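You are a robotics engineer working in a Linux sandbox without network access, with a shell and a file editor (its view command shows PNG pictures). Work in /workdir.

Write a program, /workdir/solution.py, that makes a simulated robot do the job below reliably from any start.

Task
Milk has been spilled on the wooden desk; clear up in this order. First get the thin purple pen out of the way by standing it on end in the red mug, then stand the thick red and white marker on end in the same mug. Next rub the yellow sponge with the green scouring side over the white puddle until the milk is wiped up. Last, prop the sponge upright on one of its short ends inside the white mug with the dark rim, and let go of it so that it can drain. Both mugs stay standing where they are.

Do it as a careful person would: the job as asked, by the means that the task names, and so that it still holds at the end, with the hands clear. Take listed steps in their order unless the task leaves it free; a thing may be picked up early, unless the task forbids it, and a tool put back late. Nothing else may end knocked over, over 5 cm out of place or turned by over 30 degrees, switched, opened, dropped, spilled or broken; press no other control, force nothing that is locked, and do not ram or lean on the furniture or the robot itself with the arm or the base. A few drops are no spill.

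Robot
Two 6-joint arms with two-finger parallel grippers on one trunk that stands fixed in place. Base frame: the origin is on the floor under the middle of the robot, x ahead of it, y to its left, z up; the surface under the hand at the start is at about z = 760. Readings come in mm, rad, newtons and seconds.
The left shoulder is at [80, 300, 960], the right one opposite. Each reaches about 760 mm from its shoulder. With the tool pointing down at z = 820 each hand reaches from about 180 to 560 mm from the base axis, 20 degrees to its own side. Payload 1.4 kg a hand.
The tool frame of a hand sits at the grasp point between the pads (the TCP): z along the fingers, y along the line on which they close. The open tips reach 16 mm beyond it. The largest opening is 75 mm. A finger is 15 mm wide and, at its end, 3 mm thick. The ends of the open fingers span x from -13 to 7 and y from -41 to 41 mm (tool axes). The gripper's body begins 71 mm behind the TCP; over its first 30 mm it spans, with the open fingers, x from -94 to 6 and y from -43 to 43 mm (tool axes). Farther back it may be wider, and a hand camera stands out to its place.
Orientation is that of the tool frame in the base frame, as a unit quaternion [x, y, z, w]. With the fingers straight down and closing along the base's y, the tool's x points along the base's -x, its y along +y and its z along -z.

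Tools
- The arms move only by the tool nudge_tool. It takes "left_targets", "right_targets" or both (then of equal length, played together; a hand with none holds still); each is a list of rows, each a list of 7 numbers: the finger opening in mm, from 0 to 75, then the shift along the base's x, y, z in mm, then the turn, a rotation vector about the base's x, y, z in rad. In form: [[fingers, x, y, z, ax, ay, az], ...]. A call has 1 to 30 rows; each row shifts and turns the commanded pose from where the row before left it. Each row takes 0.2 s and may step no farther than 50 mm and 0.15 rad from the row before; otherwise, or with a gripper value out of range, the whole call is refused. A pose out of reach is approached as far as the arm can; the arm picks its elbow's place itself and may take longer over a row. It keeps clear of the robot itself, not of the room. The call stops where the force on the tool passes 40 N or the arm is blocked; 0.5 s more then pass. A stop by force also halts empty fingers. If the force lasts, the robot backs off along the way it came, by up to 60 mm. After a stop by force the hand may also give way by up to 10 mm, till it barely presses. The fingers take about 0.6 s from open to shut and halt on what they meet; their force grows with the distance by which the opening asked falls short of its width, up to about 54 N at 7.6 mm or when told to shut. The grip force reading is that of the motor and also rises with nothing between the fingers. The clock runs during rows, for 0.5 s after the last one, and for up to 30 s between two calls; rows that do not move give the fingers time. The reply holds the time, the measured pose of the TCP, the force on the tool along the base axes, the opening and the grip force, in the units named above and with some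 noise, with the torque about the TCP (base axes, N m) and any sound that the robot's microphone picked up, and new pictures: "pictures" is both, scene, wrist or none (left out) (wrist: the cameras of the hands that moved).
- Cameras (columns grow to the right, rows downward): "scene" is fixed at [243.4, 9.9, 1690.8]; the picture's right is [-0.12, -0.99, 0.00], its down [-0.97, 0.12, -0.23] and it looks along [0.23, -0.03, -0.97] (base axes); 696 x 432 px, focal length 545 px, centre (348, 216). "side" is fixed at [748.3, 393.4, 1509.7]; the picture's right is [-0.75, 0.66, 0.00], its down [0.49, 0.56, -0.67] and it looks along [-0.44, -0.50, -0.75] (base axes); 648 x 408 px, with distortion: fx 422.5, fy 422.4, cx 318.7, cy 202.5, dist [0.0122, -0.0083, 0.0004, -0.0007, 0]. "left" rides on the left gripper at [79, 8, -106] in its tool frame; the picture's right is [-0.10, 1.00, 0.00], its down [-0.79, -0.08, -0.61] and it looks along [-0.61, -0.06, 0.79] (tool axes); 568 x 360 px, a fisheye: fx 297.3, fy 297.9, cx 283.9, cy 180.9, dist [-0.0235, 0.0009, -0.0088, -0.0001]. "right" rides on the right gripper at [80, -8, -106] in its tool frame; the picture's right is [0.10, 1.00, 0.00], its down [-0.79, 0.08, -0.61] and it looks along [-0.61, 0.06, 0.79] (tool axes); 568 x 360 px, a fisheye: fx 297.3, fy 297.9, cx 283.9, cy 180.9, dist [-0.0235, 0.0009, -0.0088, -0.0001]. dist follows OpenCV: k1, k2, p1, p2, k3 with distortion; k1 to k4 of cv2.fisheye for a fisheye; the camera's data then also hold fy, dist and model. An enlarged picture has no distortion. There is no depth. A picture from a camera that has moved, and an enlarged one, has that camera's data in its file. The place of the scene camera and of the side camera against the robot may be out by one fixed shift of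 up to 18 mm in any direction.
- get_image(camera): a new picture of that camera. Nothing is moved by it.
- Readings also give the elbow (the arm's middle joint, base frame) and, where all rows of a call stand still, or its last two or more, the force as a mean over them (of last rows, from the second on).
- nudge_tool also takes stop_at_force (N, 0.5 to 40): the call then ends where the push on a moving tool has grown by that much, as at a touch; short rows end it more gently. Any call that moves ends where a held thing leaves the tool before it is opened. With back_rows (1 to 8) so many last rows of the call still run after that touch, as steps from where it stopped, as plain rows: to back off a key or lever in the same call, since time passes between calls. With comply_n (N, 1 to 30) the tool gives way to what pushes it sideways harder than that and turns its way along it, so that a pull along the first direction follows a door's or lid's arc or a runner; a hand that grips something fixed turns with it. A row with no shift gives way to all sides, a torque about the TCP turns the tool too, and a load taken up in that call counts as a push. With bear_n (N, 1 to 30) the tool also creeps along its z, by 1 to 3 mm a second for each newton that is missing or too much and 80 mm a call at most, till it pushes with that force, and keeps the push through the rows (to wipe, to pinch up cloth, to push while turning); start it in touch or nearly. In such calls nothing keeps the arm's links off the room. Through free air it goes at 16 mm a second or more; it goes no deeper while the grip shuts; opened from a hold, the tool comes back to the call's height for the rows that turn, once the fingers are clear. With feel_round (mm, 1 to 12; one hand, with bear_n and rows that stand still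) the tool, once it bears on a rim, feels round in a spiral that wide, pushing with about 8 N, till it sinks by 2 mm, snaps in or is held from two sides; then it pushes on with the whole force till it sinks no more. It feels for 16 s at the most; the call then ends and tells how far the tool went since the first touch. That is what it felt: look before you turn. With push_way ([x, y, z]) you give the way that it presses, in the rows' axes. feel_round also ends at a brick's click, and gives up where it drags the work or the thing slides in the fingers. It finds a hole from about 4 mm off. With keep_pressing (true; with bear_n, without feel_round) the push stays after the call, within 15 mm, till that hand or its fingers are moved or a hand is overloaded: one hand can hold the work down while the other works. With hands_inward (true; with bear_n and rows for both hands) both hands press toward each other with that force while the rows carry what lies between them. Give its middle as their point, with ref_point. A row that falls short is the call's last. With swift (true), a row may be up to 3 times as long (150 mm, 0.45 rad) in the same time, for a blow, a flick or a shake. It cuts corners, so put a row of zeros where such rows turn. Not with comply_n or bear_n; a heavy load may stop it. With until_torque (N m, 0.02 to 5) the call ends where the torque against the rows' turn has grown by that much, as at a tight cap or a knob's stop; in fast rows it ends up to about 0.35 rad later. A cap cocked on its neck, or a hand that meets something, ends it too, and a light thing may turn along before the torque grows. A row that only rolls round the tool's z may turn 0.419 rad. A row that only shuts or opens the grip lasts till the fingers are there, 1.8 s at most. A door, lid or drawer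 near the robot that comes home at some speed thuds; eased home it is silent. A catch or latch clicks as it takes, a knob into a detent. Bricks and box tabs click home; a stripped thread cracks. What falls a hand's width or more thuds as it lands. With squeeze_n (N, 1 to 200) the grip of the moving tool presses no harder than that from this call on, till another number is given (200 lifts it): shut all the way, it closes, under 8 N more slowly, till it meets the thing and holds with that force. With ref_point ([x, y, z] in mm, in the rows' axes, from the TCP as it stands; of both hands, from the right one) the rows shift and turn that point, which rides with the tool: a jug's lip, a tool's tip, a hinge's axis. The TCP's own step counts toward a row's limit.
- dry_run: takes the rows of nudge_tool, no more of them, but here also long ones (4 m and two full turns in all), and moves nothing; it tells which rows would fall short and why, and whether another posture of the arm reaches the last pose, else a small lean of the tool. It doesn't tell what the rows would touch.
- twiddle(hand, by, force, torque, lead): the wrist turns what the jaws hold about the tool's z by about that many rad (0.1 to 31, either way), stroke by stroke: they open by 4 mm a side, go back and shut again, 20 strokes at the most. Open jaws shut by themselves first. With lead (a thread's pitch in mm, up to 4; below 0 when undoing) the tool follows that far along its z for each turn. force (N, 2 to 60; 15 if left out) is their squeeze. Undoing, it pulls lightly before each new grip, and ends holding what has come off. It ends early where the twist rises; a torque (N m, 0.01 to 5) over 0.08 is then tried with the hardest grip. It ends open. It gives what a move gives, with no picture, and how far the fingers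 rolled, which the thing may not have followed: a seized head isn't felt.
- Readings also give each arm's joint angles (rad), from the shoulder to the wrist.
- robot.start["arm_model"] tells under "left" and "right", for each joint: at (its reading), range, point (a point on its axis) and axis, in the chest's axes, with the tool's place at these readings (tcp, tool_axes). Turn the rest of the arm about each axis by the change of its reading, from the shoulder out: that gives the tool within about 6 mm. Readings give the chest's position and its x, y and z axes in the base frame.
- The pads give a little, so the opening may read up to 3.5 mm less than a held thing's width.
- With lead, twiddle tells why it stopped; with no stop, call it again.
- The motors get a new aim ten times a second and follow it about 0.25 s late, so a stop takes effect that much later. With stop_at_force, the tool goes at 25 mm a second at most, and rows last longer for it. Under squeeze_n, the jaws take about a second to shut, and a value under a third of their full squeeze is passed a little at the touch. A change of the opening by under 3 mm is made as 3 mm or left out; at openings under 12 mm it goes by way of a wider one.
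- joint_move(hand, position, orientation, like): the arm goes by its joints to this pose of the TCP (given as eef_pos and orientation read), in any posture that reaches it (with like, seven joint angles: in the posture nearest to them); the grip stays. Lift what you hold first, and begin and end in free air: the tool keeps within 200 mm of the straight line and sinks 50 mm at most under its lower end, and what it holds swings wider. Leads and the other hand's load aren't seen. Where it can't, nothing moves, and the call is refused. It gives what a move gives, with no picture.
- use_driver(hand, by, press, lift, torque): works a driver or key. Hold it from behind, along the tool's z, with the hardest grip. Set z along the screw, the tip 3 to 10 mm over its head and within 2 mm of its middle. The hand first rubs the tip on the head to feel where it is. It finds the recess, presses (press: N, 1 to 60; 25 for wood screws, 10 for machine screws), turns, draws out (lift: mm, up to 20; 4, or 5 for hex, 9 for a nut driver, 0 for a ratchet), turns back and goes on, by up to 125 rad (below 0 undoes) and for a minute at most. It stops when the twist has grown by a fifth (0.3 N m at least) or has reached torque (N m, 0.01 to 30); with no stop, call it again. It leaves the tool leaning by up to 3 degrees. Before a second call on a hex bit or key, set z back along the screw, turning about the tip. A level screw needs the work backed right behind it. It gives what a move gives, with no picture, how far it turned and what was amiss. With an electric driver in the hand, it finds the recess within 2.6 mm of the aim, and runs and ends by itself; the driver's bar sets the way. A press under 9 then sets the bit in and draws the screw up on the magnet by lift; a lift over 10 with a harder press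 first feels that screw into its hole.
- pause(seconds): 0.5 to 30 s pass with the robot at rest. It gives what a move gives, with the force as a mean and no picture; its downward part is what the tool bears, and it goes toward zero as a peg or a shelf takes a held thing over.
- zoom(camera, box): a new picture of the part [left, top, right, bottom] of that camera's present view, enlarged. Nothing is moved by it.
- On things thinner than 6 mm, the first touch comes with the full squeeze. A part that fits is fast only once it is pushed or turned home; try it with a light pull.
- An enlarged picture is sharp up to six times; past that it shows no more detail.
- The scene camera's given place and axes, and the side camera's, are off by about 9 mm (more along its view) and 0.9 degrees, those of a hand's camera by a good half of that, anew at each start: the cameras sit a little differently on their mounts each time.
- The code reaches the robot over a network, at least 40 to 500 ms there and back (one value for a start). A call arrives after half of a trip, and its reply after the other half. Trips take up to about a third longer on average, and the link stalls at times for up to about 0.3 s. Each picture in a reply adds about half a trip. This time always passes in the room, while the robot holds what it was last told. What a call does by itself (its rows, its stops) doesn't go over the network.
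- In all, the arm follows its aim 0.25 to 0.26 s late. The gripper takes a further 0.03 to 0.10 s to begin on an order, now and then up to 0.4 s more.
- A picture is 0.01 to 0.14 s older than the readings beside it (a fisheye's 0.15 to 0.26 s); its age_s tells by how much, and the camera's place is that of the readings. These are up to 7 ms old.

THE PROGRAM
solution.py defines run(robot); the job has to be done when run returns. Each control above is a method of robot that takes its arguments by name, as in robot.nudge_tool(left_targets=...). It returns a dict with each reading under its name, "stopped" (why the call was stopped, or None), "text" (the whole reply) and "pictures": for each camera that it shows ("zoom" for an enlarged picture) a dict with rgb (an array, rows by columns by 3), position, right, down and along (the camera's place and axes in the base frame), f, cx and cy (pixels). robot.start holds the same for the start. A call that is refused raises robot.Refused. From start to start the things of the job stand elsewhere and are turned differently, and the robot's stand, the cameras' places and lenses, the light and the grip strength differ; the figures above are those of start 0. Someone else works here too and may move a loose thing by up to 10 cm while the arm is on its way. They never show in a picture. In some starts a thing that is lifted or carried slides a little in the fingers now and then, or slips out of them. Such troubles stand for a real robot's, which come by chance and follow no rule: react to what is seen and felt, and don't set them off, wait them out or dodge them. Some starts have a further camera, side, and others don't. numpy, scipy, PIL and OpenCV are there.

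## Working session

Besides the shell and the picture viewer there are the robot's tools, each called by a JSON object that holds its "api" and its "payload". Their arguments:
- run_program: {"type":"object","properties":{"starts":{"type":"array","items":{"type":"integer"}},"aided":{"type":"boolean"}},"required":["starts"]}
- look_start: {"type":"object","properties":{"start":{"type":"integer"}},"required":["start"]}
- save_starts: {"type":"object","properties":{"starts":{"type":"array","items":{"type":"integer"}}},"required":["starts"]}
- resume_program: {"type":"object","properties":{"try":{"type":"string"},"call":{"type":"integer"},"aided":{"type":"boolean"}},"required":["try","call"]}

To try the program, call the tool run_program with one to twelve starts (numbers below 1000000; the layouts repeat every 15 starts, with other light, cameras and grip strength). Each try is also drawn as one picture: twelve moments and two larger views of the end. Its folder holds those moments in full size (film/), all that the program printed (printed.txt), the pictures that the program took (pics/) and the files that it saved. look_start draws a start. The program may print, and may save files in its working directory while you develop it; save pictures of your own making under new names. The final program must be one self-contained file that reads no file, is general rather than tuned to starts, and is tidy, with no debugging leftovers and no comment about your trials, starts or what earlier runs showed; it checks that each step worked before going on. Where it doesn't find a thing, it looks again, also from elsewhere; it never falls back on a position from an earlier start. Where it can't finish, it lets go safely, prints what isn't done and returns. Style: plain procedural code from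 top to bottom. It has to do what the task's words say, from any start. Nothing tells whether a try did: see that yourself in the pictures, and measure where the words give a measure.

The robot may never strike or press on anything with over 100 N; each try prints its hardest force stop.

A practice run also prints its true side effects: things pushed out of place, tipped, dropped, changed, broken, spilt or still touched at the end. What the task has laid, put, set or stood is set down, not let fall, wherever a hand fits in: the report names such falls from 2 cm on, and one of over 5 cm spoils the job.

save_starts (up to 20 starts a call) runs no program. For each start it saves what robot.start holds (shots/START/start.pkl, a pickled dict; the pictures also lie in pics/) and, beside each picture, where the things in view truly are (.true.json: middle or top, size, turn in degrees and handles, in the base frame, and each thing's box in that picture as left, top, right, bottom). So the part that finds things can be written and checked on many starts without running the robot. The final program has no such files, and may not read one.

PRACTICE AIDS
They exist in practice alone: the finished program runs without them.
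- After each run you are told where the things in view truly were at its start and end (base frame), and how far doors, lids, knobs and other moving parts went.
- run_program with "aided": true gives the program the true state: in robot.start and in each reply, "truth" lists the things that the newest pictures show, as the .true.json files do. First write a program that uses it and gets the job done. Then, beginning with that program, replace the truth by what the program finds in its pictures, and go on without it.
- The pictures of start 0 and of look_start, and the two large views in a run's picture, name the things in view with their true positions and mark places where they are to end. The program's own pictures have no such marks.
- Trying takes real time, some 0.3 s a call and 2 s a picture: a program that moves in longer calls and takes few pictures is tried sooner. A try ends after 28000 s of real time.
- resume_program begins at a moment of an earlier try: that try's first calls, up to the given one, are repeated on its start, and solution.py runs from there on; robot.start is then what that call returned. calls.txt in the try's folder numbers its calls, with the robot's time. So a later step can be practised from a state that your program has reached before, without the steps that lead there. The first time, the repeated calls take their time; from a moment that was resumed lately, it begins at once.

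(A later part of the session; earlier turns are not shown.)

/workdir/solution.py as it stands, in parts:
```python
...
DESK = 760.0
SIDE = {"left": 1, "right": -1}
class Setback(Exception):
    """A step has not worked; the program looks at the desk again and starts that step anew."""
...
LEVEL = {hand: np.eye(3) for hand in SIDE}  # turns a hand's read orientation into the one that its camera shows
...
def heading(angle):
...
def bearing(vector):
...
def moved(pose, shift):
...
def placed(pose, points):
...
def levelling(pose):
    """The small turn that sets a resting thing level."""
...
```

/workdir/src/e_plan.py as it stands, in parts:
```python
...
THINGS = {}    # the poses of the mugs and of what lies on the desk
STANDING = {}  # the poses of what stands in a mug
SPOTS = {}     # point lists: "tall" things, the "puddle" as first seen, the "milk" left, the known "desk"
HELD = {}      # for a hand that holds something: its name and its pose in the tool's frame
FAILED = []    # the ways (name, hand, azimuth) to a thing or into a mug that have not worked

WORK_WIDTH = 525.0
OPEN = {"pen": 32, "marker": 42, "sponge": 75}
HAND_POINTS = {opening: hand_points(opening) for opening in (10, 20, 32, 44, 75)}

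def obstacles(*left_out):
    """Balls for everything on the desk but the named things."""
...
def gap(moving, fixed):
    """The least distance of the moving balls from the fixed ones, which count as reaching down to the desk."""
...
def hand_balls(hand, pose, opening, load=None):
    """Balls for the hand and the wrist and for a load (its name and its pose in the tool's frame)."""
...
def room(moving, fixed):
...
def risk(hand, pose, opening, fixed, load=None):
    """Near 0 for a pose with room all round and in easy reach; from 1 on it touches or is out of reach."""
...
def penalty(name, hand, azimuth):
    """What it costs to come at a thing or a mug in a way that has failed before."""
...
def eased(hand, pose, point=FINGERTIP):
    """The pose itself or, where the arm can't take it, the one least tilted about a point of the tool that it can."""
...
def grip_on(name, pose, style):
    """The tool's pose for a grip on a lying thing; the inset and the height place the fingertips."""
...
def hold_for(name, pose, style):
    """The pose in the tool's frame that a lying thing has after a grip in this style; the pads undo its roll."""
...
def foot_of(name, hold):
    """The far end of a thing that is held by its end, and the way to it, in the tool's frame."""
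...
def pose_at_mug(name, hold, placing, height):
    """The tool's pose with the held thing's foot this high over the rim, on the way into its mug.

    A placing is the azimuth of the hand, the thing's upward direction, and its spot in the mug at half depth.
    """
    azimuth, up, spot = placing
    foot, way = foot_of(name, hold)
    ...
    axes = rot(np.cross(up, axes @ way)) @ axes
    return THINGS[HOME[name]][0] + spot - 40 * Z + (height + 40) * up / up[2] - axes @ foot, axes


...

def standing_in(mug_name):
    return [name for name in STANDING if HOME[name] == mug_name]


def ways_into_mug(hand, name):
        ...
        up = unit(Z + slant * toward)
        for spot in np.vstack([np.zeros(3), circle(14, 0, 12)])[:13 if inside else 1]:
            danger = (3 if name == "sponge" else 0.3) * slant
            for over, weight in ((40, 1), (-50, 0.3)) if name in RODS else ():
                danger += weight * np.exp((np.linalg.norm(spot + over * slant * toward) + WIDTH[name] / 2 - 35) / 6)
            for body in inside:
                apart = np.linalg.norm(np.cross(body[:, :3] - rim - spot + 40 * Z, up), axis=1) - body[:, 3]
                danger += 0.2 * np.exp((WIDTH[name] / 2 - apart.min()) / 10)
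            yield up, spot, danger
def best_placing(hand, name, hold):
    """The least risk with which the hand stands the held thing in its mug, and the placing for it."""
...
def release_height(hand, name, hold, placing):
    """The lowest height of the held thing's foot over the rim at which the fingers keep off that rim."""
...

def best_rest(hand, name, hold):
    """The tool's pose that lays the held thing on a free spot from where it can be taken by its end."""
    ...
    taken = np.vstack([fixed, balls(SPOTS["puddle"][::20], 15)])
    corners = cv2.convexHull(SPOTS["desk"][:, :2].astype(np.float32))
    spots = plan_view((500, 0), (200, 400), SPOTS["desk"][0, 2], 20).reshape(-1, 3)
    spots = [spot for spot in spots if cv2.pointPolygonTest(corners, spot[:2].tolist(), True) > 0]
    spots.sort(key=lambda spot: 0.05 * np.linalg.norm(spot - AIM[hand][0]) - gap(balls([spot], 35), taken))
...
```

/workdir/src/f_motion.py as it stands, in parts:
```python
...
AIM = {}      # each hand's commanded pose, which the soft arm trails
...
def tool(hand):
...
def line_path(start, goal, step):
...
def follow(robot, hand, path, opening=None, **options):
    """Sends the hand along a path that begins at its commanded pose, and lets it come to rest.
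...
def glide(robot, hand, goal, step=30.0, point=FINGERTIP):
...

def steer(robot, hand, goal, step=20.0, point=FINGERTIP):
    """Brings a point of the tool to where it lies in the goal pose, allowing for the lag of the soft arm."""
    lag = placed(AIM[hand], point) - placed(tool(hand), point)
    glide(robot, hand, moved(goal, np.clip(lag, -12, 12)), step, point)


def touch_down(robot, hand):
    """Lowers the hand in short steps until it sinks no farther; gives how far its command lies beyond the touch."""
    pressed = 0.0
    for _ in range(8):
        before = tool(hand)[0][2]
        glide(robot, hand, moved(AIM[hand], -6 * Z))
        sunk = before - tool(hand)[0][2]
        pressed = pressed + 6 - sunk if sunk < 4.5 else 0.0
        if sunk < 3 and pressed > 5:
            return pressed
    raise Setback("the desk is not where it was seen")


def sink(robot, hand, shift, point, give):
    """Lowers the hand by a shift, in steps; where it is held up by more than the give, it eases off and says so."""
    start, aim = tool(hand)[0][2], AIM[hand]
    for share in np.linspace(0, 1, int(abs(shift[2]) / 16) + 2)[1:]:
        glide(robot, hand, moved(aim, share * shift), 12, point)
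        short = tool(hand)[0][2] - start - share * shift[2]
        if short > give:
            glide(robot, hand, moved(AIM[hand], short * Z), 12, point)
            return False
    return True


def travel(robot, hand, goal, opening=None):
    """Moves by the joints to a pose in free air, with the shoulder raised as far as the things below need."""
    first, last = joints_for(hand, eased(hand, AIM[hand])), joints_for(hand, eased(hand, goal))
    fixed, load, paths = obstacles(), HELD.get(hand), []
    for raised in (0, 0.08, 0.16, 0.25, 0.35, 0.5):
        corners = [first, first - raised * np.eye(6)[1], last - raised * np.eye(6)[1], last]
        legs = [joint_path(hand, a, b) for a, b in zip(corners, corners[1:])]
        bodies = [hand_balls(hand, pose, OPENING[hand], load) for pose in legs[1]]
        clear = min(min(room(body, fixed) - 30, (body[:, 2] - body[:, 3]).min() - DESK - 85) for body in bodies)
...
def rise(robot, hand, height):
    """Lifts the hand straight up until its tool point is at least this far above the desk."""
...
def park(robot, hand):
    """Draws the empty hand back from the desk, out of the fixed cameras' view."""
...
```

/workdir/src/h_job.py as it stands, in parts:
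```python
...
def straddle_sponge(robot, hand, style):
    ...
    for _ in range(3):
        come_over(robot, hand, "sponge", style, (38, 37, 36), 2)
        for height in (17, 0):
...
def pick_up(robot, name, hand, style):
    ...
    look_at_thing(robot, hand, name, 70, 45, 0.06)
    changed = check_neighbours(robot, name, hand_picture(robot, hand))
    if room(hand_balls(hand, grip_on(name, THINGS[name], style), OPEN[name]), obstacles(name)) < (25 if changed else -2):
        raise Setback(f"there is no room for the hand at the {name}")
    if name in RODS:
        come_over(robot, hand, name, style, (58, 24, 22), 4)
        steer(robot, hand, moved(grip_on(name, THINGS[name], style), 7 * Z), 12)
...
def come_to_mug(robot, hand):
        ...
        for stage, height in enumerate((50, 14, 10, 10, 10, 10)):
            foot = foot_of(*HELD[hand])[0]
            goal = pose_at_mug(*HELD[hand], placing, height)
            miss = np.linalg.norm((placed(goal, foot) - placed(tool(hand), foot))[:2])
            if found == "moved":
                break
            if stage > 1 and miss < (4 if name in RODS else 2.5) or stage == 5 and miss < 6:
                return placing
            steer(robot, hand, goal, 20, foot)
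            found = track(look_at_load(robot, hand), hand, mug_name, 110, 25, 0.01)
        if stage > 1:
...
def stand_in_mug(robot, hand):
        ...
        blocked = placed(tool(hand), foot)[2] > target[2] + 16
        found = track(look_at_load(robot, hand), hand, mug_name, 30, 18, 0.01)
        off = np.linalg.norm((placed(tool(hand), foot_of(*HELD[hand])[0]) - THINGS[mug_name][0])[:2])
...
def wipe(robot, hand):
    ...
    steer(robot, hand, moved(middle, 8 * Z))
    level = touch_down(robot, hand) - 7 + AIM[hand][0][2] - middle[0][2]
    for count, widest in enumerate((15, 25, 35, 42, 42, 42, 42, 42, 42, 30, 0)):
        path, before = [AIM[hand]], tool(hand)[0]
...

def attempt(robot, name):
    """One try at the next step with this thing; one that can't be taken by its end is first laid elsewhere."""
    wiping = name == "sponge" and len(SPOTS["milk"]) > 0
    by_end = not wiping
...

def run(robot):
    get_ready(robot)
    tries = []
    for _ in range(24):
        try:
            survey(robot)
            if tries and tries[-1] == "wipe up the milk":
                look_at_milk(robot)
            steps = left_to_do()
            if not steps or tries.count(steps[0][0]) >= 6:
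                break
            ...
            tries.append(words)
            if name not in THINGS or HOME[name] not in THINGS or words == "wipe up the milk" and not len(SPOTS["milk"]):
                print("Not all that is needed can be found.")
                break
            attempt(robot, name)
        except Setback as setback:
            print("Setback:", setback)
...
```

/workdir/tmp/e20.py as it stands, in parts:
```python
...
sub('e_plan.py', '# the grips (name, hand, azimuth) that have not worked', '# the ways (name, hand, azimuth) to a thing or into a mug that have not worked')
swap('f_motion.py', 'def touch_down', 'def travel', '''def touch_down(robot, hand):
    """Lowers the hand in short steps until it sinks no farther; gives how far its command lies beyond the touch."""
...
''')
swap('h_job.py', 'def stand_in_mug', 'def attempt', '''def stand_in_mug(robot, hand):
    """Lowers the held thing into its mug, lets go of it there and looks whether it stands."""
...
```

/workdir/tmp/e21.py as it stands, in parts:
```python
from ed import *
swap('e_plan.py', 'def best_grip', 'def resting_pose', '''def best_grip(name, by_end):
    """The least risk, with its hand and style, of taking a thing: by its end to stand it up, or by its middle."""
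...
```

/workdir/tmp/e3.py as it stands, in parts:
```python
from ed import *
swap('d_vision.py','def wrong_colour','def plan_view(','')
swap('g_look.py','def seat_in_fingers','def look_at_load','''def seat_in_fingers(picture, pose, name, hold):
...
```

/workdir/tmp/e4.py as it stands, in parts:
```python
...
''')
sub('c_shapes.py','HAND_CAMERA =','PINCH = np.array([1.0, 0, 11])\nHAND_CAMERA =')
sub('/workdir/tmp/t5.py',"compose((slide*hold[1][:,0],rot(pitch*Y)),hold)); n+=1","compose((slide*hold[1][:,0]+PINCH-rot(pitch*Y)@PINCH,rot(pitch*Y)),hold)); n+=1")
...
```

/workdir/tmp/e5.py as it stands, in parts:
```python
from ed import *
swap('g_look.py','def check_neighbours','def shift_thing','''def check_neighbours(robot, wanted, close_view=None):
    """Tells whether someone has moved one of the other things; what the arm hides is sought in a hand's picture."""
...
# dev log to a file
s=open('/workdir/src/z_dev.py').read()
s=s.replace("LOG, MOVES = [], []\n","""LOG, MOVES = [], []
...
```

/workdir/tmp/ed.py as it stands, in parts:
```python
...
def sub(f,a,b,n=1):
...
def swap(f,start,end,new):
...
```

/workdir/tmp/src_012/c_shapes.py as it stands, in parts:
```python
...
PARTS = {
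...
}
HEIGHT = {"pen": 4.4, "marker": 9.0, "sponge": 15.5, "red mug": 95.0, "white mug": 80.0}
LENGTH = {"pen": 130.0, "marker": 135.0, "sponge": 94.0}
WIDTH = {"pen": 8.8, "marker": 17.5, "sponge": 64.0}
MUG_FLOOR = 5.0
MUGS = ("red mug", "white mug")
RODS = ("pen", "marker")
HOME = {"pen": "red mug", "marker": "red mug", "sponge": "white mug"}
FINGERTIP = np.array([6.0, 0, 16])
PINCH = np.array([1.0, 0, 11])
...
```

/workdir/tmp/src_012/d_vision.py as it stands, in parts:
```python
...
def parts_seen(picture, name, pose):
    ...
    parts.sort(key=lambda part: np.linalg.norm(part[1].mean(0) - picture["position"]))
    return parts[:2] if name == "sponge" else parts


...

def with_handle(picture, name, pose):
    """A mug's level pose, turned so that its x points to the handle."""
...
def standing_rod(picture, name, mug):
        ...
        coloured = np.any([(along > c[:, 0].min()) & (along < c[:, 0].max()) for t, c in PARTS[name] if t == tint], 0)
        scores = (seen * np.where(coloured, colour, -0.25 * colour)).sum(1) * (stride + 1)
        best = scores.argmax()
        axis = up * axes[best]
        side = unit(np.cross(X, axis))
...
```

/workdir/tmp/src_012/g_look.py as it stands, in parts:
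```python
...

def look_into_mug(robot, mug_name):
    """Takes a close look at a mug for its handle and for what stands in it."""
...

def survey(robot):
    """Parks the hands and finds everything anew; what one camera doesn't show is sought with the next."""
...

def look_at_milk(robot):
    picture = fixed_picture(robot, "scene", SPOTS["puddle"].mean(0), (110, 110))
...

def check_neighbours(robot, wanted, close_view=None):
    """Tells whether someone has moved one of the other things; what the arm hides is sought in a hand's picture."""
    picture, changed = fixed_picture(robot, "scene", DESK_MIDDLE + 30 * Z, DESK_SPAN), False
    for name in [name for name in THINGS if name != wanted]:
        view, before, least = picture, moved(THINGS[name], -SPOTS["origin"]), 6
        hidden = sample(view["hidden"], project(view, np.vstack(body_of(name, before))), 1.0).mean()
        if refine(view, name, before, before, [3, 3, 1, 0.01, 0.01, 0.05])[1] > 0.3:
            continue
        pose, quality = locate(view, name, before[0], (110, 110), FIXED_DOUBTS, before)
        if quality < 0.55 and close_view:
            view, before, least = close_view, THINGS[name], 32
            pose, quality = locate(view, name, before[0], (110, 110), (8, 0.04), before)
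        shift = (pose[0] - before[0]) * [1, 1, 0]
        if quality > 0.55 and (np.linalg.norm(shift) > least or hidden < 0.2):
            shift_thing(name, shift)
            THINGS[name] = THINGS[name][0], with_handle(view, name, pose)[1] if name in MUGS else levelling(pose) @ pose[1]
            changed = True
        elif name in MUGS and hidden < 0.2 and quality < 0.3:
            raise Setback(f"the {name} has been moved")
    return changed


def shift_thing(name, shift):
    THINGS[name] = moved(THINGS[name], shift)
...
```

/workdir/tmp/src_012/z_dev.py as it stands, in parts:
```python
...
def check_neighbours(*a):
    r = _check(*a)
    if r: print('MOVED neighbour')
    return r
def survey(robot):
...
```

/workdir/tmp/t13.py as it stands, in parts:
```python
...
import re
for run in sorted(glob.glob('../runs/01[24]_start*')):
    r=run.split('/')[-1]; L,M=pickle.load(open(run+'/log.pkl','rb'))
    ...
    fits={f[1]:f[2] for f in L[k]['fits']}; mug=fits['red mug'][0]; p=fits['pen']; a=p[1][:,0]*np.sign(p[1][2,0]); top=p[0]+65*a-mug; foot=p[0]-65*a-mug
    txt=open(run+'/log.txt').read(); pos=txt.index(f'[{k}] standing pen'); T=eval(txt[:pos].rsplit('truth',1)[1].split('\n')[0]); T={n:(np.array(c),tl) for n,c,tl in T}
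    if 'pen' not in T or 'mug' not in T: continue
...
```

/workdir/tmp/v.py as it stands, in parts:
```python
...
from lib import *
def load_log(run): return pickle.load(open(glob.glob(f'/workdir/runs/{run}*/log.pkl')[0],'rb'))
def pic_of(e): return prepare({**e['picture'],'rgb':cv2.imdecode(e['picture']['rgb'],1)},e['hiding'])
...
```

```bash
cd /workdir && cp -r src tmp/src_014 && cat > tmp/e22.py <<'EOF'
from ed import *
# shapes
sub('c_shapes.py', '''LENGTH = {"pen"''', '''LENGTH = {"pen"''')
sub('c_shapes.py', '''MUG_FLOOR = 5.0
''', '''MUG_FLOOR = 5.0
''')
sub('c_shapes.py', '''HEIGHT = {"pen": 4.4, "marker": 9.0, "sponge": 15.5, "red mug": 95.0, "white mug": 80.0}
LENGTH = {"pen": 130.0, "marker": 135.0, "sponge": 94.0}
WIDTH = {"pen": 8.8, "marker": 17.5, "sponge": 64.0}
''', '''PARTS["sponge on edge"] = [(tint, corners[:, [0, 2, 1]]) for tint, corners in PARTS["sponge"]]
PARTS["sponge on end"] = [(tint, corners[:, [1, 2, 0]]) for tint, corners in PARTS["sponge"]]
HEIGHT = {"pen": 4.4, "marker": 9.0, "sponge": 15.5, "sponge on edge": 32.0, "sponge on end": 47.0,
          "red mug": 95.0, "white mug": 80.0}
LENGTH = {"pen": 130.0, "marker": 135.0, "sponge": 94.0, "sponge on edge": 94.0, "sponge on end": 64.0}
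WIDTH = {"pen": 8.8, "marker": 17.5, "sponge": 64.0, "sponge on edge": 31.0, "sponge on end": 31.0}
''')
sub('c_shapes.py', '''RODS = ("pen", "marker")
''', '''RODS = ("pen", "marker")
UPSET = ("sponge on edge", "sponge on end")
''')
# vision
sub('d_vision.py', '''    return parts[:2] if name == "sponge" else parts
''', '''    return parts[:2] if name.startswith("sponge") else parts
''')
sub('d_vision.py', '''def with_handle(''', '''def shows_green(picture, name, pose):
    """Whether a sponge in this pose has its scouring layer where it should; a yellow cloth has none."""
    green, _, yellow = (shadow(picture, [body]) for body in body_of(name, pose))
    seen = green * (1 - picture["hidden"]) * (1 if parts_seen(picture, name, pose)[0][0] == "green" else 1 - yellow)
    return (seen * picture["dim green"]).sum() > 0.3 * seen.sum() + 5


def hidden_share(picture, name, pose):
    return sample(picture["hidden"], project(picture, np.vstack(body_of(name, pose))), 1.0).mean()


def with_handle(''')
sub('d_vision.py', '''* (stride + 1)
''', '''* (stride + 1)
        scores -= 0.012 * ((feet - rim)[:, :2] ** 2).sum(1)
''')
# plan
sub('e_plan.py', '''    A placing is the azimuth of the hand, the thing's upward direction, and its spot in the mug at half depth.
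''', '''    A placing is the azimuth of the hand, the thing's upward direction, and its spot in the mug at half depth.
    The foot goes in nearer to the middle and moves out to that spot on its way down.
''')
sub('e_plan.py', '''    return THINGS[HOME[name]][0] + spot - 40 * Z''', '''    spot = spot * np.interp(height, [-70, 0], [1, 0.5])
    return THINGS[HOME[name]][0] + spot - 40 * Z''')
sub('e_plan.py', '''        for spot in np.vstack([np.zeros(3), circle(14, 0, 12)])[:13 if inside else 1]:''', '''        for spot in np.vstack([np.zeros(3), circle(12, 0, 8), circle(19, 0, 12)])[:21 if inside else 1]:''')
sub('e_plan.py', '''            for over, weight in ((40, 1), (-50, 0.3)) if name in RODS else ():
                danger += weight * np.exp((np.linalg.norm(spot + over * slant * toward) + WIDTH[name] / 2 - 35) / 6)
''', '''            for share, over, weight in ((0.5, 40, 1), (1, 40, 0.25), (1, -50, 0.25)) if name in RODS else ():
                out = np.linalg.norm(share * spot + over * slant * toward) + WIDTH[name] / 2
                danger += weight * np.exp((out - 35) / 6)
''')
sub('e_plan.py', '''danger += 0.2 * np.exp((WIDTH[name] / 2 - apart.min()) / 10)''', '''danger += 0.5 * np.exp((WIDTH[name] / 2 - apart.min()) / 9)''')
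sub('e_plan.py', '''def best_rest(''', '''def on_desk(point):
    """How far a point lies inside the part of the desk on which things have been seen."""
    return cv2.pointPolygonTest(cv2.convexHull(SPOTS["desk"][:, :2].astype(np.float32)), point[:2].tolist(), True)


def best_push(name):
    """The hand, its style and the way in which it tips an upset sponge over, if it can with the green side up."""
    pose, fixed, options = THINGS[name], obstacles(name), []
    for side in (-1, 1):
        way = side * heading(bearing(pose[1][:, 1]))
        fallen = pose[0] + (15 + HEIGHT[name]) * way + (15 - HEIGHT[name]) * Z
        cost = 0.2 * side + np.exp(-gap(balls([fallen], 36), fixed) / 10) - min(on_desk(fallen), 0) / 60
        for hand in SIDE:
            for azimuth in bearing(pose[1][:, 0]) + np.array([0, np.pi]):
                for lean in (0, 0.3, 0.6):
                    style = azimuth, lean, 0, LENGTH[name] / 2, 1.5 * HEIGHT[name]
                    start = grip_on(name, pose, style)
                    danger = max(risk(hand, moved(start, reach * way), 75, fixed) for reach in (0, PUSH))
                    options.append((danger + cost + penalty(name, hand, azimuth), danger, hand, style, way))
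    return min(options, key=lambda option: option[0])[1:]


def best_rest(''')
sub('e_plan.py', '''    corners = cv2.convexHull(SPOTS["desk"][:, :2].astype(np.float32))
''', '')
sub('e_plan.py', '''if cv2.pointPolygonTest(corners, spot[:2].tolist(), True) > 0]''', '''if on_desk(spot) > 0]''')
sub('e_plan.py', '''WORK_WIDTH = 525.0
''', '''WORK_WIDTH = 525.0
PUSH = 65.0
''')
# motion
swap('f_motion.py', 'def steer', 'def travel', '''def steer(robot, hand, goal, step=20.0, point=FINGERTIP):
    """Brings a point of the tool to where it lies in the goal pose, allowing for the lag of the soft arm.

    The hand always comes from above, so that the friction in its joints makes it lag alike each time.
    """
    now = placed(AIM[hand], point)
    goal = moved(goal, np.clip(now - placed(tool(hand), point), -12, 12))
    path = [AIM[hand]]
    for height in (0,) if placed(goal, point)[2] < now[2] - 10 else (28, 28, 0):
        path += line_path(path[-1], eased(hand, moved(goal, height * Z), point), step)[1:]
    follow(robot, hand, path)


def touch_down(robot, hand, press):
    """Lowers the hand in short steps until it sinks no farther, and leaves its command this far beyond the touch."""
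    pressed = 0.0
    for _ in range(8):
        before = tool(hand)[0][2]
        glide(robot, hand, moved(AIM[hand], -6 * Z))
        sunk = before - tool(hand)[0][2]
        pressed = pressed + 6 - sunk if sunk < 4.5 else 0.0
        if sunk < 3 and pressed > 5:
            return glide(robot, hand, moved(AIM[hand], (pressed - press) * Z))
    raise Setback("the desk is not where it was seen")


def sink(robot, hand, shift, point):
    """Lowers the hand by a shift, in steps, and tells whether the way was free; where it is held up, it eases off."""
    aim, usual = AIM[hand], max(tool(hand)[0][2] - AIM[hand][0][2], 4)
    for share in np.linspace(0, 1, int(abs(shift[2]) / 16) + 2)[1:]:
        glide(robot, hand, moved(aim, share * shift), 12, point)
        short = tool(hand)[0][2] - AIM[hand][0][2] - usual
        if short > 10:
            glide(robot, hand, moved(AIM[hand], short * Z), 12, point)
            return False
    return True


''')
# look
swap('g_look.py', 'def survey', 'def look_at_milk', '''def sponge_in(picture, doubts, flat_fit):
    """The name and pose under which the sponge shows on the desk: lying flat, or upset by a fall or a knock."""
    fits = {"sponge": flat_fit}
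    for name in UPSET if flat_fit[1] < 0.75 else ():
        fits[name] = locate(picture, name, DESK_MIDDLE + HEIGHT[name] * Z, DESK_SPAN, doubts)
    fits = {name: fit for name, fit in fits.items() if fit[1] > 0.58 and shows_green(picture, name, fit[0])}
    return {name: fits[name][0] for name in sorted(fits, key=lambda name: fits[name][1])[-1:]}


def survey(robot):
    """Parks the hands and finds everything anew; what one camera doesn't show is sought with the next."""
    for hand in SIDE:
        park(robot, hand)
    SPOTS.update({kind: points - SPOTS["origin"] for kind, points in SPOTS.items()})
    looked_into = set()
    THINGS.clear()
    STANDING.clear()
    for count, (picture, doubts) in enumerate(desk_views(robot)):
        sought = [name for name in (*HOME, *MUGS) if not any(known.startswith(name) for known in (*THINGS, *STANDING))]
        fits = {name: locate(picture, name, DESK_MIDDLE + HEIGHT[name] * Z, DESK_SPAN, doubts) for name in sought}
        for name, (pose, quality) in fits.items():
            if quality > (0.42 if name in MUGS else 0.75) and (name != "sponge" or shows_green(picture, name, pose)):
                THINGS[name] = pose
        if count == 0:
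            SPOTS["tall"] = tall_spots(picture)
        for mug_name in set(MUGS) & set(THINGS) - looked_into:
            look_into_mug(robot, mug_name)
            looked_into.add(mug_name)
        for name in set(fits) - {*THINGS, *STANDING, *MUGS}:
            if name == "sponge":
                THINGS.update(sponge_in(picture, doubts, fits[name]))
            elif fits[name][1] > 0.5:
                THINGS[name] = fits[name][0]
        if not len(SPOTS["puddle"]):
            puddle = puddle_in(picture, (500, 0), (220, 420), bodies_on_desk())
            if puddle is not None:
                SPOTS["puddle"] = SPOTS["milk"] = puddle
        if len(THINGS) + len(STANDING) == len(HOME) + len(MUGS) and len(SPOTS["puddle"]):
            break
    for hand in SIDE:
        park(robot, hand)
    places = [np.r_[pose[0][:2], DESK] for pose in THINGS.values()]
    SPOTS["desk"] = np.vstack([SPOTS["desk"], SPOTS["puddle"][::50], *places])
    for name in set(MUGS) & set(THINGS):
        SPOTS["tall"] = SPOTS["tall"][np.linalg.norm((SPOTS["tall"] - THINGS[name][0])[:, :2], axis=1) > 75]


''')
swap('g_look.py', 'def check_neighbours', 'def shift_thing', '''def check_neighbours(robot, wanted, close_view=None):
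    """Notes where someone has moved one of the other things; what the arm hides is sought in a hand's picture."""
    picture = fixed_picture(robot, "scene", DESK_MIDDLE + 30 * Z, DESK_SPAN)
    for name in [name for name in THINGS if name != wanted]:
        view, before, least = picture, moved(THINGS[name], -SPOTS["origin"]), 6
        in_plain_view, sure = hidden_share(view, name, before) < 0.2, 0.55 if name in MUGS else 0.7
        if refine(view, name, before, before, [3, 3, 1, 0.01, 0.01, 0.05])[1] > 0.3:
            continue
        pose, quality = locate(view, name, before[0], (110, 110), FIXED_DOUBTS, before)
        if quality < sure and close_view:
            view, before, least = close_view, THINGS[name], 32
            pose, quality = locate(view, name, before[0], (110, 110), (8, 0.04), before)
        shift = (pose[0] - before[0]) * [1, 1, 0]
        if quality > sure and hidden_share(view, name, pose) < 0.45 and (np.linalg.norm(shift) > least or in_plain_view):
            shift_thing(name, shift)
            THINGS[name] = THINGS[name][0], with_handle(view, name, pose)[1] if name in MUGS else levelling(pose) @ pose[1]
        elif name in MUGS and in_plain_view and quality < 0.3:
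            raise Setback(f"the {name} has been moved")


''')
# job
sub('h_job.py', '''    changed = check_neighbours(robot, name, hand_picture(robot, hand))
    if room(hand_balls(hand, grip_on(name, THINGS[name], style), OPEN[name]), obstacles(name)) < (25 if changed else -2):
''', '''    body = hand_balls(hand, grip_on(name, THINGS[name], style), OPEN[name])
    needed = np.clip(room(body, obstacles(name)) - 4, -2, 25)
    check_neighbours(robot, name, hand_picture(robot, hand))
    if room(body, obstacles(name)) < needed:
''')
sub('h_job.py', '''        touch_down(robot, hand)
    else:''', '''        touch_down(robot, hand, 2)
    else:''')
sub('h_job.py', '''    touch_down(robot, hand)
    let_go''', '''    touch_down(robot, hand, 2)
    let_go''')
sub('h_job.py', '''    level = touch_down(robot, hand) - 7 + AIM[hand][0][2] - middle[0][2]
''', '''    touch_down(robot, hand, 7)
    level = AIM[hand][0][2] - middle[0][2]
''')
sub('h_job.py', '''come_over(robot, hand, "sponge", style, (38, 37, 36), 2)''', '''come_over(robot, hand, "sponge", style, (38, 38, 38, 38), 1.5)''')
sub('h_job.py', '''(58, 24, 22), 4)''', '''(58, 24, 24), 4)''')
swap('h_job.py', '''        foot = foot_of(*HELD[hand])[0]
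        depth''', '''        found = track(look_at_load(robot, hand), hand, mug_name, 30, 18''', '''        foot = foot_of(*HELD[hand])[0]
        now = placed(tool(hand), foot)
        heights = now[2] - THINGS[mug_name][0][2], release_height(hand, *HELD[hand], placing) if stage else -18
        on_course, target = (placed(pose_at_mug(*HELD[hand], placing, height), foot) for height in heights)
        if stage == 2 and (target[2] > now[2] - 3 or not free):
            break
        free = sink(robot, hand, target - on_course + np.clip(on_course - now, -3, 3), foot)
        blocked = not free and placed(tool(hand), foot)[2] > target[2] + (15 if stage else 0)
''')
sub('h_job.py', '''def attempt(robot, name):
    """One try at the next step with this thing; one that can't be taken by its end is first laid elsewhere."""
''', '''def tip_over(robot, name):
    """Lays an upset sponge flat again with a sideways push of the open fingers."""
    danger, hand, style, way = best_push(name)
    if danger > 1.3:
        raise Setback(f"there is no way to the {name}")
    FAILED.append((name, hand, style[0]))
    travel(robot, hand, moved(grip_on(name, THINGS[name], style), 100 * Z), 75)
    look_at_thing(robot, hand, name, 70, 45, 0.06)
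    come_over(robot, hand, name, style, (50, 50), 8)
    steer(robot, hand, grip_on(name, THINGS[name], style))
    glide(robot, hand, moved(AIM[hand], PUSH * way), 10)
    rise(robot, hand, 160)
    FAILED.pop()


def attempt(robot, name):
    """One try at the next step with this thing; one that can't be taken by its end is first laid elsewhere."""
''')
sub('h_job.py', '''            if name not in THINGS or HOME[name] not in THINGS or words == "wipe up the milk" and not len(SPOTS["milk"]):
                print("Not all that is needed can be found.")
                break
            attempt(robot, name)
''', '''            upset = [known for known in THINGS if known in UPSET]
            if name == "sponge" and upset:
                tip_over(robot, upset[0])
            elif name in THINGS and HOME[name] in THINGS and (words != "wipe up the milk" or len(SPOTS["milk"])):
                attempt(robot, name)
            else:
                print("Not all that is needed can be found.")
                break
''')
sub('h_job.py', 'tries.count(steps[0][0]) >= 6', 'tries.count(steps[0][0]) >= 8')
sub('h_job.py', 'for _ in range(24):', 'for _ in range(33):')
# dev
sub('z_dev.py', '''    r = _check(*a)
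    if r: print('MOVED neighbour')
    return r''', '''    before = dict(THINGS); _check(*a)
    for n in THINGS:
        if np.linalg.norm(THINGS[n][0] - before[n][0]) > 0: print('MOVED', n, THINGS[n][0] - before[n][0])''')
sub('z_dev.py', '''def run(robot):
    try: _run(_Robot(robot))''', '''def run(robot):
    wrapped = _Robot(robot)
    if 'scene' not in (robot.start.get('pictures') or {}):
        pics = {}
        for c in ('scene', 'side', 'left', 'right'):
            try: pics[c] = robot.get_image(camera=c)['pictures'][c]
            except robot.Refused: pass
        wrapped.start = {**robot.start, 'pictures': pics}
    try: _run(wrapped)''')
EOF
cd tmp && python e22.py && cd .. && bash tmp/build.sh && cd tmp && cat > t14.py <<'EOF'
from v import *
import solution as S
errs=[]
for run in sorted(glob.glob('../runs/01[24]_start*')):
    r=run.split('/')[-1]; L,M=pickle.load(open(run+'/log.pkl','rb'))
    ks=[i for i in range(len(L)) if 'look_into_mug' in L[i]['where'] and any(f[0]=='standing' and f[1]=='pen' for f in L[i]['fits'])]
    if not ks: continue
    k=ks[0]; mug=L[k]['handle']; p,sh=standing_rod(pic_of(L[k]),'pen',mug); a=p[1][:,0]*np.sign(p[1][2,0]); top=p[0]+65*a-mug[0]; foot=p[0]-65*a-mug[0]
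    txt=open(run+'/log.txt').read(); pos=txt.index(f'[{k}] standing pen'); T=eval(txt[:pos].rsplit('truth',1)[1].split('\n')[0]); T={n:(np.array(c),tl) for n,c,tl in T}
    if 'pen' not in T or 'mug' not in T: continue
    rim=T['mug'][0]-17*mug[1][:,0]; cen=(T['pen'][0]-rim)[:2]; errs.append(foot[:2]-(2*cen-top[:2]))
    THINGS.clear();THINGS.update(L[k+2]['things']);STANDING.clear();STANDING['pen']=moved(p,THINGS['red mug'][0]-mug[0]);SPOTS.update(L[k+2]['spots']); LEVEL['left']=np.eye(3)
    h=hold_for('marker',THINGS['marker'],(0,.6,0,20,0)); d,pl=best_placing('left','marker',h); f=placed(pose_at_mug('marker',h,pl,-87),foot_of('marker',h)[0])-THINGS['red mug'][0]
    print(r,'true',2*cen-top[:2],'fit',foot[:2],round(sh,2),'| plan',round(d,2),round(np.degrees(pl[0])),round(np.hypot(*pl[1][:2]),2),pl[2][:2],'foot',f[:2],'apart',np.linalg.norm(f[:2]-(2*cen-top[:2])).round())
print(np.mean(errs,0),np.std(errs,0))
EOF
python t14.py
```

```text
1554 solution.py
012_start10 true [ 6.  -9.6] fit [8. 0.] 1.0 | plan 0.95 96 0.0 [ 0. 19.] foot [ 0. 19.] apart 29.0
012_start11 true [2.5 8.2] fit [12.  4.] 0.95 | plan 0.83 96 0.0 [ 0. 19.] foot [ 0. 19.] apart 11.0
012_start12 true [-8.6  0.8] fit [12. -4.] 1.0 | plan 0.69 96 0.0 [ 0. 19.] foot [ 0. 19.] apart 20.0
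012_start13 true [ 1.6 -0.4] fit [ 4. -4.] 0.95 | plan 0.92 90 0.12 [  9.5 -16.5] foot [ 14.6 -18.8] apart 23.0
012_start14 true [  1.5 -12.4] fit [ 4. -4.] 1.0 | plan 0.76 90 0.0 [ 0. 19.] foot [ 0. 19.] apart 31.0
012_start15 true [ 3.4 -4.2] fit [8. 0.] 1.0 | plan 0.71 96 0.0 [ 0. 19.] foot [ 0. 19.] apart 23.0
012_start16 true [ 2.4 -3.6] fit [8. 0.] 1.0 | plan 0.9 -150 0.12 [-16.5   9.5] foot [-11.7   6.5] apart 17.0
012_start5 true [-0.7 -3. ] fit [0. 0.] 1.0 | plan 0.69 96 0.0 [16.5  9.5] foot [16.5  9.5] apart 21.0
012_start6 true [-8.6 -2.4] fit [-4. -4.] 1.0 | plan 0.71 90 0.0 [ 9.5 16.5] foot [ 9.5 16.5] apart 26.0
012_start7 true [ 0.6 -7.2] fit [ 4. 12.] 0.95 | plan 0.62 -144 0.0 [ -0. -19.] foot [  0. -19.] apart 12.0
012_start8 true [-11.5  -6.5] fit [-4. 12.] 1.0 | plan 0.46 -144 0.12 [ -0. -12.] foot [  5.  -14.6] apart 18.0
012_start9 true [-0.5 -8.6] fit [4. 4.] 1.0 | plan 0.62 -138 0.0 [ -0. -19.] foot [  0. -19.] apart 10.0
014_start17 true [11.5 10.4] fit [12. 12.] 1.0 | plan 1.13 84 0.23 [12.  0.] foot [21.5 -6.1] apart 19.0
014_start18 true [-6.8  0.2] fit [8. 0.] 1.0 | plan 0.74 96 0.0 [ 0. 19.] foot [ 0. 19.] apart 20.0
014_start19 true [-7.4  1. ] fit [-8.  8.] 1.0 | plan 1.19 -144 0.23 [0. 0.] foot [ 9.7 -5.7] apart 18.0
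014_start20 true [ 5.5 -6. ] fit [12. -4.] 1.0 | plan 0.6 96 0.0 [ 0. 19.] foot [ 0. 19.] apart 26.0
014_start21 true [-11.  -3.] fit [-12.   4.] 1.0 | plan 0.67 90 0.0 [12.  0.] foot [12.  0.] apart 23.0
014_start22 true [ 1.5 -0.5] fit [4. 4.] 1.0 | plan 0.83 -144 0.0 [ -0. -19.] foot [  0. -19.] apart 19.0
014_start23 true [-7.9 -9.4] fit [-12. -12.] 0.95 | plan 1.06 -144 0.23 [ 8.5 -8.5] foot [ 18.4 -13.8] apart 27.0
014_start25 true [-5.7 -8.1] fit [-12.   4.] 0.86 | plan 0.77 96 0.0 [8.5 8.5] foot [8.5 8.5] apart 22.0
014_start26 true [-1.7  6.2] fit [-8.  0.] 1.0 | plan 0.69 90 0.0 [12.  0.] foot [12.  0.] apart 15.0
014_start29 true [-0.6  6.8] fit [ 4. -4.] 1.0 | plan 0.66 90 0.0 [ 0. 19.] foot [ 0. 19.] apart 12.0
014_start31 true [-6.5  6.4] fit [-4. -4.] 1.0 | plan 0.85 84 0.0 [ 0. 19.] foot [ 0. 19.] apart 14.0
[3.5 3. ] [5.9 8. ]
```

{"api": "resume_program", "payload": {"try": "014_start31", "call": 110, "aided": true}}

```text
start 31: the program ran to its end; ended at 505 s after 243 calls; force stops 0; side effects: sponge was laid on the spill, not wiped over it; picture: runs/015_start31/film.png
truly, at the start (base frame, mm): pen middle [508.0, -63.0, 765.0], turned 1.0 degrees; mug middle [548.0, 20.0, 807.0], turned 0.0 degrees; marker pen middle [421.0, 157.0, 769.0], turned -86.0 degrees; sponge middle [556.0, -150.0, 776.0]; enamel mug middle [525.0, -308.0, 800.0], turned 70.0 degrees; step four button middle [563.0, 288.0, 800.0], slid to -0.0 (shut 0.0, open 3.0); step three button middle [563.0, 324.0, 800.0], slid to -0.0 (shut 0.0, open 3.0); step five button middle [563.0, 252.0, 800.0], slid to -0.0 (shut 0.0, open 3.0); step two button middle [563.0, 360.0, 800.0], slid to -0.0 (shut 0.0, open 3.0); step six button middle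 [563.0, 216.0, 800.0], slid to -0.0 (shut 0.0, open 3.0); step one button middle [563.0, 396.0, 800.0], slid to -0.0 (shut 0.0, open 3.0); step seven button middle [563.0, 180.0, 800.0], slid to -0.0 (shut 0.0, open 3.0); pattern clear button middle [619.0, 320.0, 808.0], slid to -0.0 (shut 0.0, open 3.0); tap tempo button middle [619.0, 270.0, 808.0], slid to -0.0 (shut 0.0, open 3.0); step eight button middle [563.0, 144.0, 800.0], slid to -0.0 (shut 0.0, open 3.0); dust cloth middle [487.0, -496.0, 761.0], its own corners [[383.0, -596.0, 761.0], [581.0, -600.0, 762.0], [585.0, -402.0, 762.0], [391.0, -397.0, 762.0]], 100% lying open
truly, at the end (base frame, mm): pen middle [508.0, 19.0, 830.0], turned -3.0 degrees; mug middle [548.0, 20.0, 807.0], turned 0.0 degrees; marker pen middle [525.0, 26.0, 829.0], turned -39.0 degrees; sponge middle [495.0, -145.0, 776.0]; enamel mug middle [525.0, -308.0, 800.0], turned 70.0 degrees; step two button middle [563.0, 360.0, 800.0], slid to -0.0 (shut 0.0, open 3.0); step three button middle [563.0, 324.0, 800.0], slid to -0.0 (shut 0.0, open 3.0); dust cloth middle [487.0, -496.0, 761.0], its own corners [[383.0, -596.0, 761.0], [581.0, -600.0, 762.0], [585.0, -402.0, 762.0], [391.0, -397.0, 762.0]], 100% lying open; step one button middle [563.0, 396.0, 800.0], slid to -0.0 (shut 0.0, open 3.0); step four button middle [563.0, 288.0, 800.0], slid to -0.0 (shut 0.0, open 3.0); step five button middle [563.0, 252.0, 800.0], slid to -0.0 (shut 0.0, open 3.0); step six button middle [563.0, 216.0, 800.0], slid to -0.0 (shut 0.0, open 3.0); step seven button middle [563.0, 180.0, 800.0], slid to -0.0 (shut 0.0, open 3.0); master fader middle [526.0, 580.0, 817.0], slid to -0.0 (shut 0.0, open 110.0); pattern clear button middle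 [619.0, 320.0, 808.0], slid to -0.0 (shut 0.0, open 3.0); drum machine start button middle [619.0, 385.0, 808.0], slid to -0.0 (shut 0.0, open 3.0)
truly, parts that move: step four button slides from 0 (shut) to 3 (open) mm: -0 at the start, -0 to -0 on the way, -0 at the end; step three button slides from 0 (shut) to 3 (open) mm: -0 at the start, -0 to -0 on the way, -0 at the end; step five button slides from 0 (shut) to 3 (open) mm: -0 at the start, -0 to -0 on the way, -0 at the end; step two button slides from 0 (shut) to 3 (open) mm: -0 at the start, -0 to -0 on the way, -0 at the end; step six button slides from 0 (shut) to 3 (open) mm: -0 at the start, -0 to -0 on the way, -0 at the end; step one button slides from 0 (shut) to 3 (open) mm: -0 at the start, -0 to -0 on the way, -0 at the end; step seven button slides from 0 (shut) to 3 (open) mm: -0 at the start, -0 to -0 on the way, -0 at the end; pattern clear button slides from 0 (shut) to 3 (open) mm: -0 at the start, -0 to -0 on the way, -0 at the end
161.4 Setback: the place is out of reach
171.8 Setback: the place is out of reach
182.2 Setback: the place is out of reach
192.5 Setback: the place is out of reach
203.2 Setback: the place is out of reach
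213.5 Setback: the place is out of reach
223.8 Setback: the place is out of reach
234.2 Setback: the place is out of reach
244.8 Setback: the place is out of reach
255.4 Setback: the place is out of reach
266.1 Setback: the place is out of reach
276.8 Setback: the place is out of reach
288.3 Setback: the place is out of reach
300.7 Setback: the place is out of reach
312.7 Setback: the place is out of reach
323.9 Setback: the place is out of reach
336.2 Setback: the place is out of reach
348.4 Setback: the place is out of reach
360.3 Setback: the place is out of reach
372.1 Setback: the place is out of reach
383.2 Setback: the place is out of reach
393.8 Setback: the place is out of reach
404.4 Setback: the place is out of reach
415.4 Setback: the place is out of reach
426.5 Setback: the place is out of reach
437.1 Setback: the place is out of reach
448.2 Setback: the place is out of reach
459.0 Setback: the place is out of reach
469.5 Setback: the place is out of reach
480.4 Setback: the place is out of reach
490.0 Setback: the place is out of reach
500.4 Setback: the place is out of reach
504.5 Not done: wipe up the milk
504.5 Not done: stand the sponge in the white mug
504.5 END
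```

```bash
cd /workdir/tmp && python p.py 015_start31 0 34 t | cut -c1-170 | grep -v "handle\|standing [pm]\|locate [pmrw]" | head -60; python v.py 015_start31 4 300 '0,3,4,5,6,7,8,9,10,11,12,13'
```

```text
1 t=134.6 l get_ready/park/travel n=2 [287.6 350.5 960.5] lag [-2.4 0.5 0.5] Fz -1.7 o 74.6 0.1 
     TRUE pen [508, 19, 830] 108 mug [548, 20, 807]  marker pen [525, 26, 829] 104 sponge [541, -152, 793]  enamel mug [525, -308, 800] 
3 t=135.9 r get_ready/park/travel n=2 [287.5 -350. 959.1] lag [-2.5 0. -0.9] Fz 1.4 o 75.0 0.0 
 [0] locate sponge q=0.54 [568.9 388.5 775.5]
 [1] standing sponge q=0.32 [503.4 -345.5 818.9] x [0.14, 0.13, -0.98]
 [2] locate sponge on edge q=0.91 [522.8 -159. 792. ]
 [2] locate sponge on end q=0.57 [517.4 -164.7 807. ]
SURVEY 135.9 lying ['red mug', 'white mug', 'sponge on edge'] standing ['pen', 'marker'] puddle 4240 [395.4 -177.9 760. ]
8 t=144.0 r tip_over/travel n=13 [518.6 -161.7 929.9] lag [-4.4 -3.7 4.9] Fz 0.5 o 75.0 0.2 
 [3] locate sponge on edge q=0.95 [537.6 -152.2 791.8]
  there [536.2 -149. 791.8] level [-0.6 1.4]
10 t=146.0 r tip_over/come_over/steer n=4 [537.7 -144.7 878.3] lag [-3. -0.6 8.3] Fz 1.4 o 75.0 0.1 
 [4] locate sponge on edge q=0.96 [538.4 -149.4 789.8]
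  there [540.1 -149.8 789.8] level [0.7 1.1]
12 t=147.9 r tip_over/steer n=4 [541.1 -146.6 819.4] lag [-2.1 1.7 4.9] Fz 0.5 o 75.0 0.1 
13 t=150.2 r tip_over/glide n=8 [475. -143.4 811.2] lag [-3.8 -3.9 -3.3] Fz 0.0 o 75.0 0.0 
     TRUE sponge [501, -146, 784] 
14 t=151.9 r tip_over/rise/glide n=5 [474.9 -142.3 911.8] lag [-3.9 -2.8 -8.2] Fz -1.5 o 75.0 0.1 
     TRUE sponge [495, -145, 776] 
15 t=155.2 r survey/park/travel n=13 [291.4 -348.5 958.9] lag [1.4 1.5 -1.1] Fz 0.9 o 75.0 0.0 
 [5] locate sponge q=0.92 [475.8 -150.5 775.6]
 [6] standing sponge q=0.14 [496.1 -336.7 815.3] x [0.02, 0.08, -1.0]
 [8] locate sponge q=0.76 [444.9 -432.5 775.5]
20 t=161.4 l survey/desk_views/travel n=7 [489.5 299. 1008.4] lag [-0.3 -1. 2.7] Fz -3.4 o 74.6 0.1 
 [9] locate sponge q=0.75 [484.3 -149.8 772.3]
 [9] locate sponge on edge q=0.42 [474. -134.1 792.4]
 [9] locate sponge on end q=0.46 [481.5 -121.7 807.2]
Setback: the place is out of reach
22 t=165.6 l recover/park/travel n=7 [290.6 349.3 961.2] lag [0.6 -0.7 1.2] Fz -0.5 o 74.6 0.0 
 [10] locate sponge q=0.92 [475.9 -150.8 775.6]
 [11] standing sponge q=0.32 [503.4 -345.8 818.9] x [0.15, 0.12, -0.98]
 [13] locate sponge q=0.77 [444.9 -432.4 775.5]
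27 t=171.8 l survey/desk_views/travel n=7 [488.9 301.7 1010.6] lag [-0.9 1.7 4.9] Fz -3.5 o 74.6 0.1 
 [14] locate sponge q=0.74 [484.3 -147.5 772.7]
 [14] locate sponge on edge q=0.47 [474.8 -134.1 792.1]
 [14] locate sponge on end q=0.44 [481.5 -119.3 807.8]
Setback: the place is out of reach
29 t=176.0 l recover/park/travel n=7 [290. 349.1 960.3] lag [0. -0.9 0.3] Fz 2.1 o 74.6 0.0 
 [15] locate sponge q=0.92 [475.9 -150.9 775.6]
 [16] standing sponge q=0.13 [496.6 -336.7 815.3] x [0.01, 0.07, -1.0]
 [18] locate sponge q=0.78 [490. -140.9 775.5]
34 t=182.2 l survey/desk_views/travel n=7 [494.8 303.8 1011.6] lag [5. 3.8 5.9] Fz -4.0 o 74.6 0.0 
 [19] locate sponge q=0.65 [484.2 -147.7 772. ]
 [19] locate sponge on edge q=0.49 [471.5 -131.5 792.7]
 [19] locate sponge on end q=0.53 [479.7 -119. 807.6]
Setback: the place is out of reach
```

View /workdir/tmp/m.png

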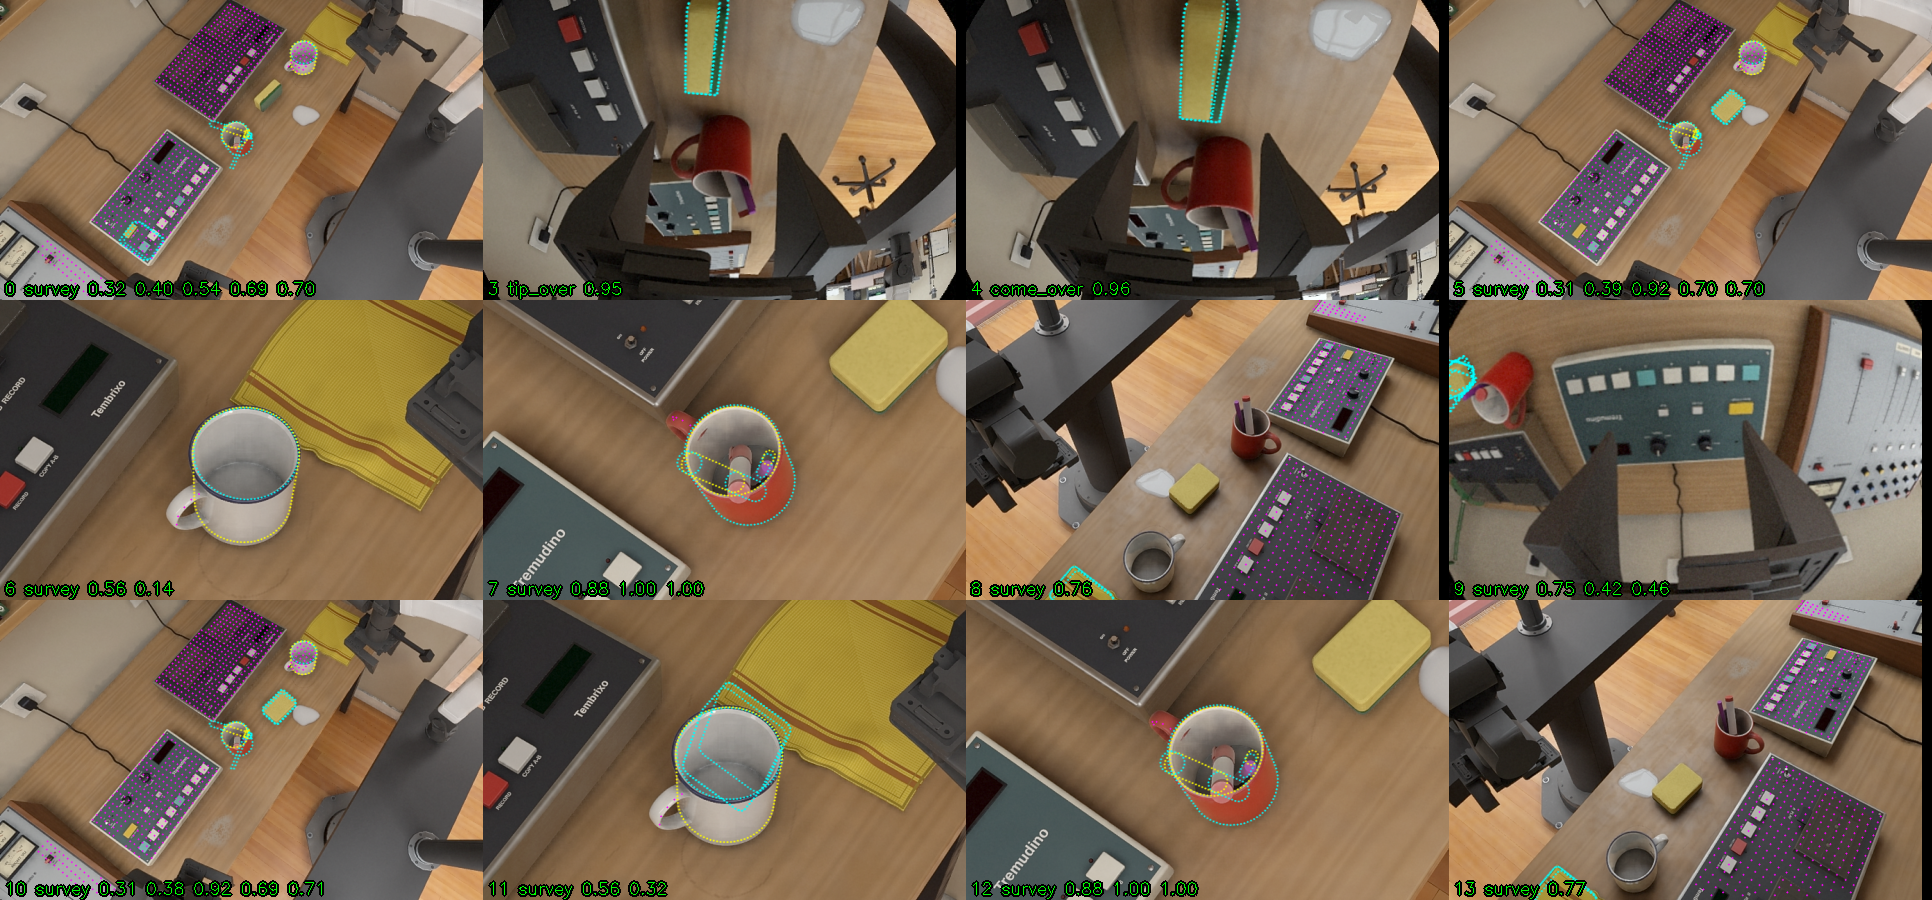

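```bash
cd /workdir/tmp && cat > t15.py <<'EOF'
from lib import *
for x,y,z,lean in [(500,300,240,-.5),(500,80,240,-.5),(470,300,230,-.5),(470,80,230,-.5),(450,60,230,-.4),(470,60,220,-.35),(480,300,220,-.35),(450,300,230,-.4)]:
    for az in (0,bearing(np.array([x-60,y-300,0]))):
        print(x,y,z,lean,round(az,2),round(slack('left',(np.array([x,y,DESK+z]),attitude(az,lean))),3))
EOF
python t15.py
```

```text
500 300 240 -0.5 0 -1.0
500 300 240 -0.5 0.0 -1.0
500 80 240 -0.5 0 -1.0
500 80 240 -0.5 -0.46 -1.0
470 300 230 -0.5 0 -1.0
470 300 230 -0.5 0.0 -1.0
470 80 230 -0.5 0 -1.0
470 80 230 -0.5 -0.49 -1.0
450 60 230 -0.4 0 -1.0
450 60 230 -0.4 -0.55 -1.0
470 60 220 -0.35 0 -1.0
470 60 220 -0.35 -0.53 -1.0
480 300 220 -0.35 0 -1.0
480 300 220 -0.35 0.0 -1.0
450 300 230 -0.4 0 -1.0
450 300 230 -0.4 0.0 -1.0
```

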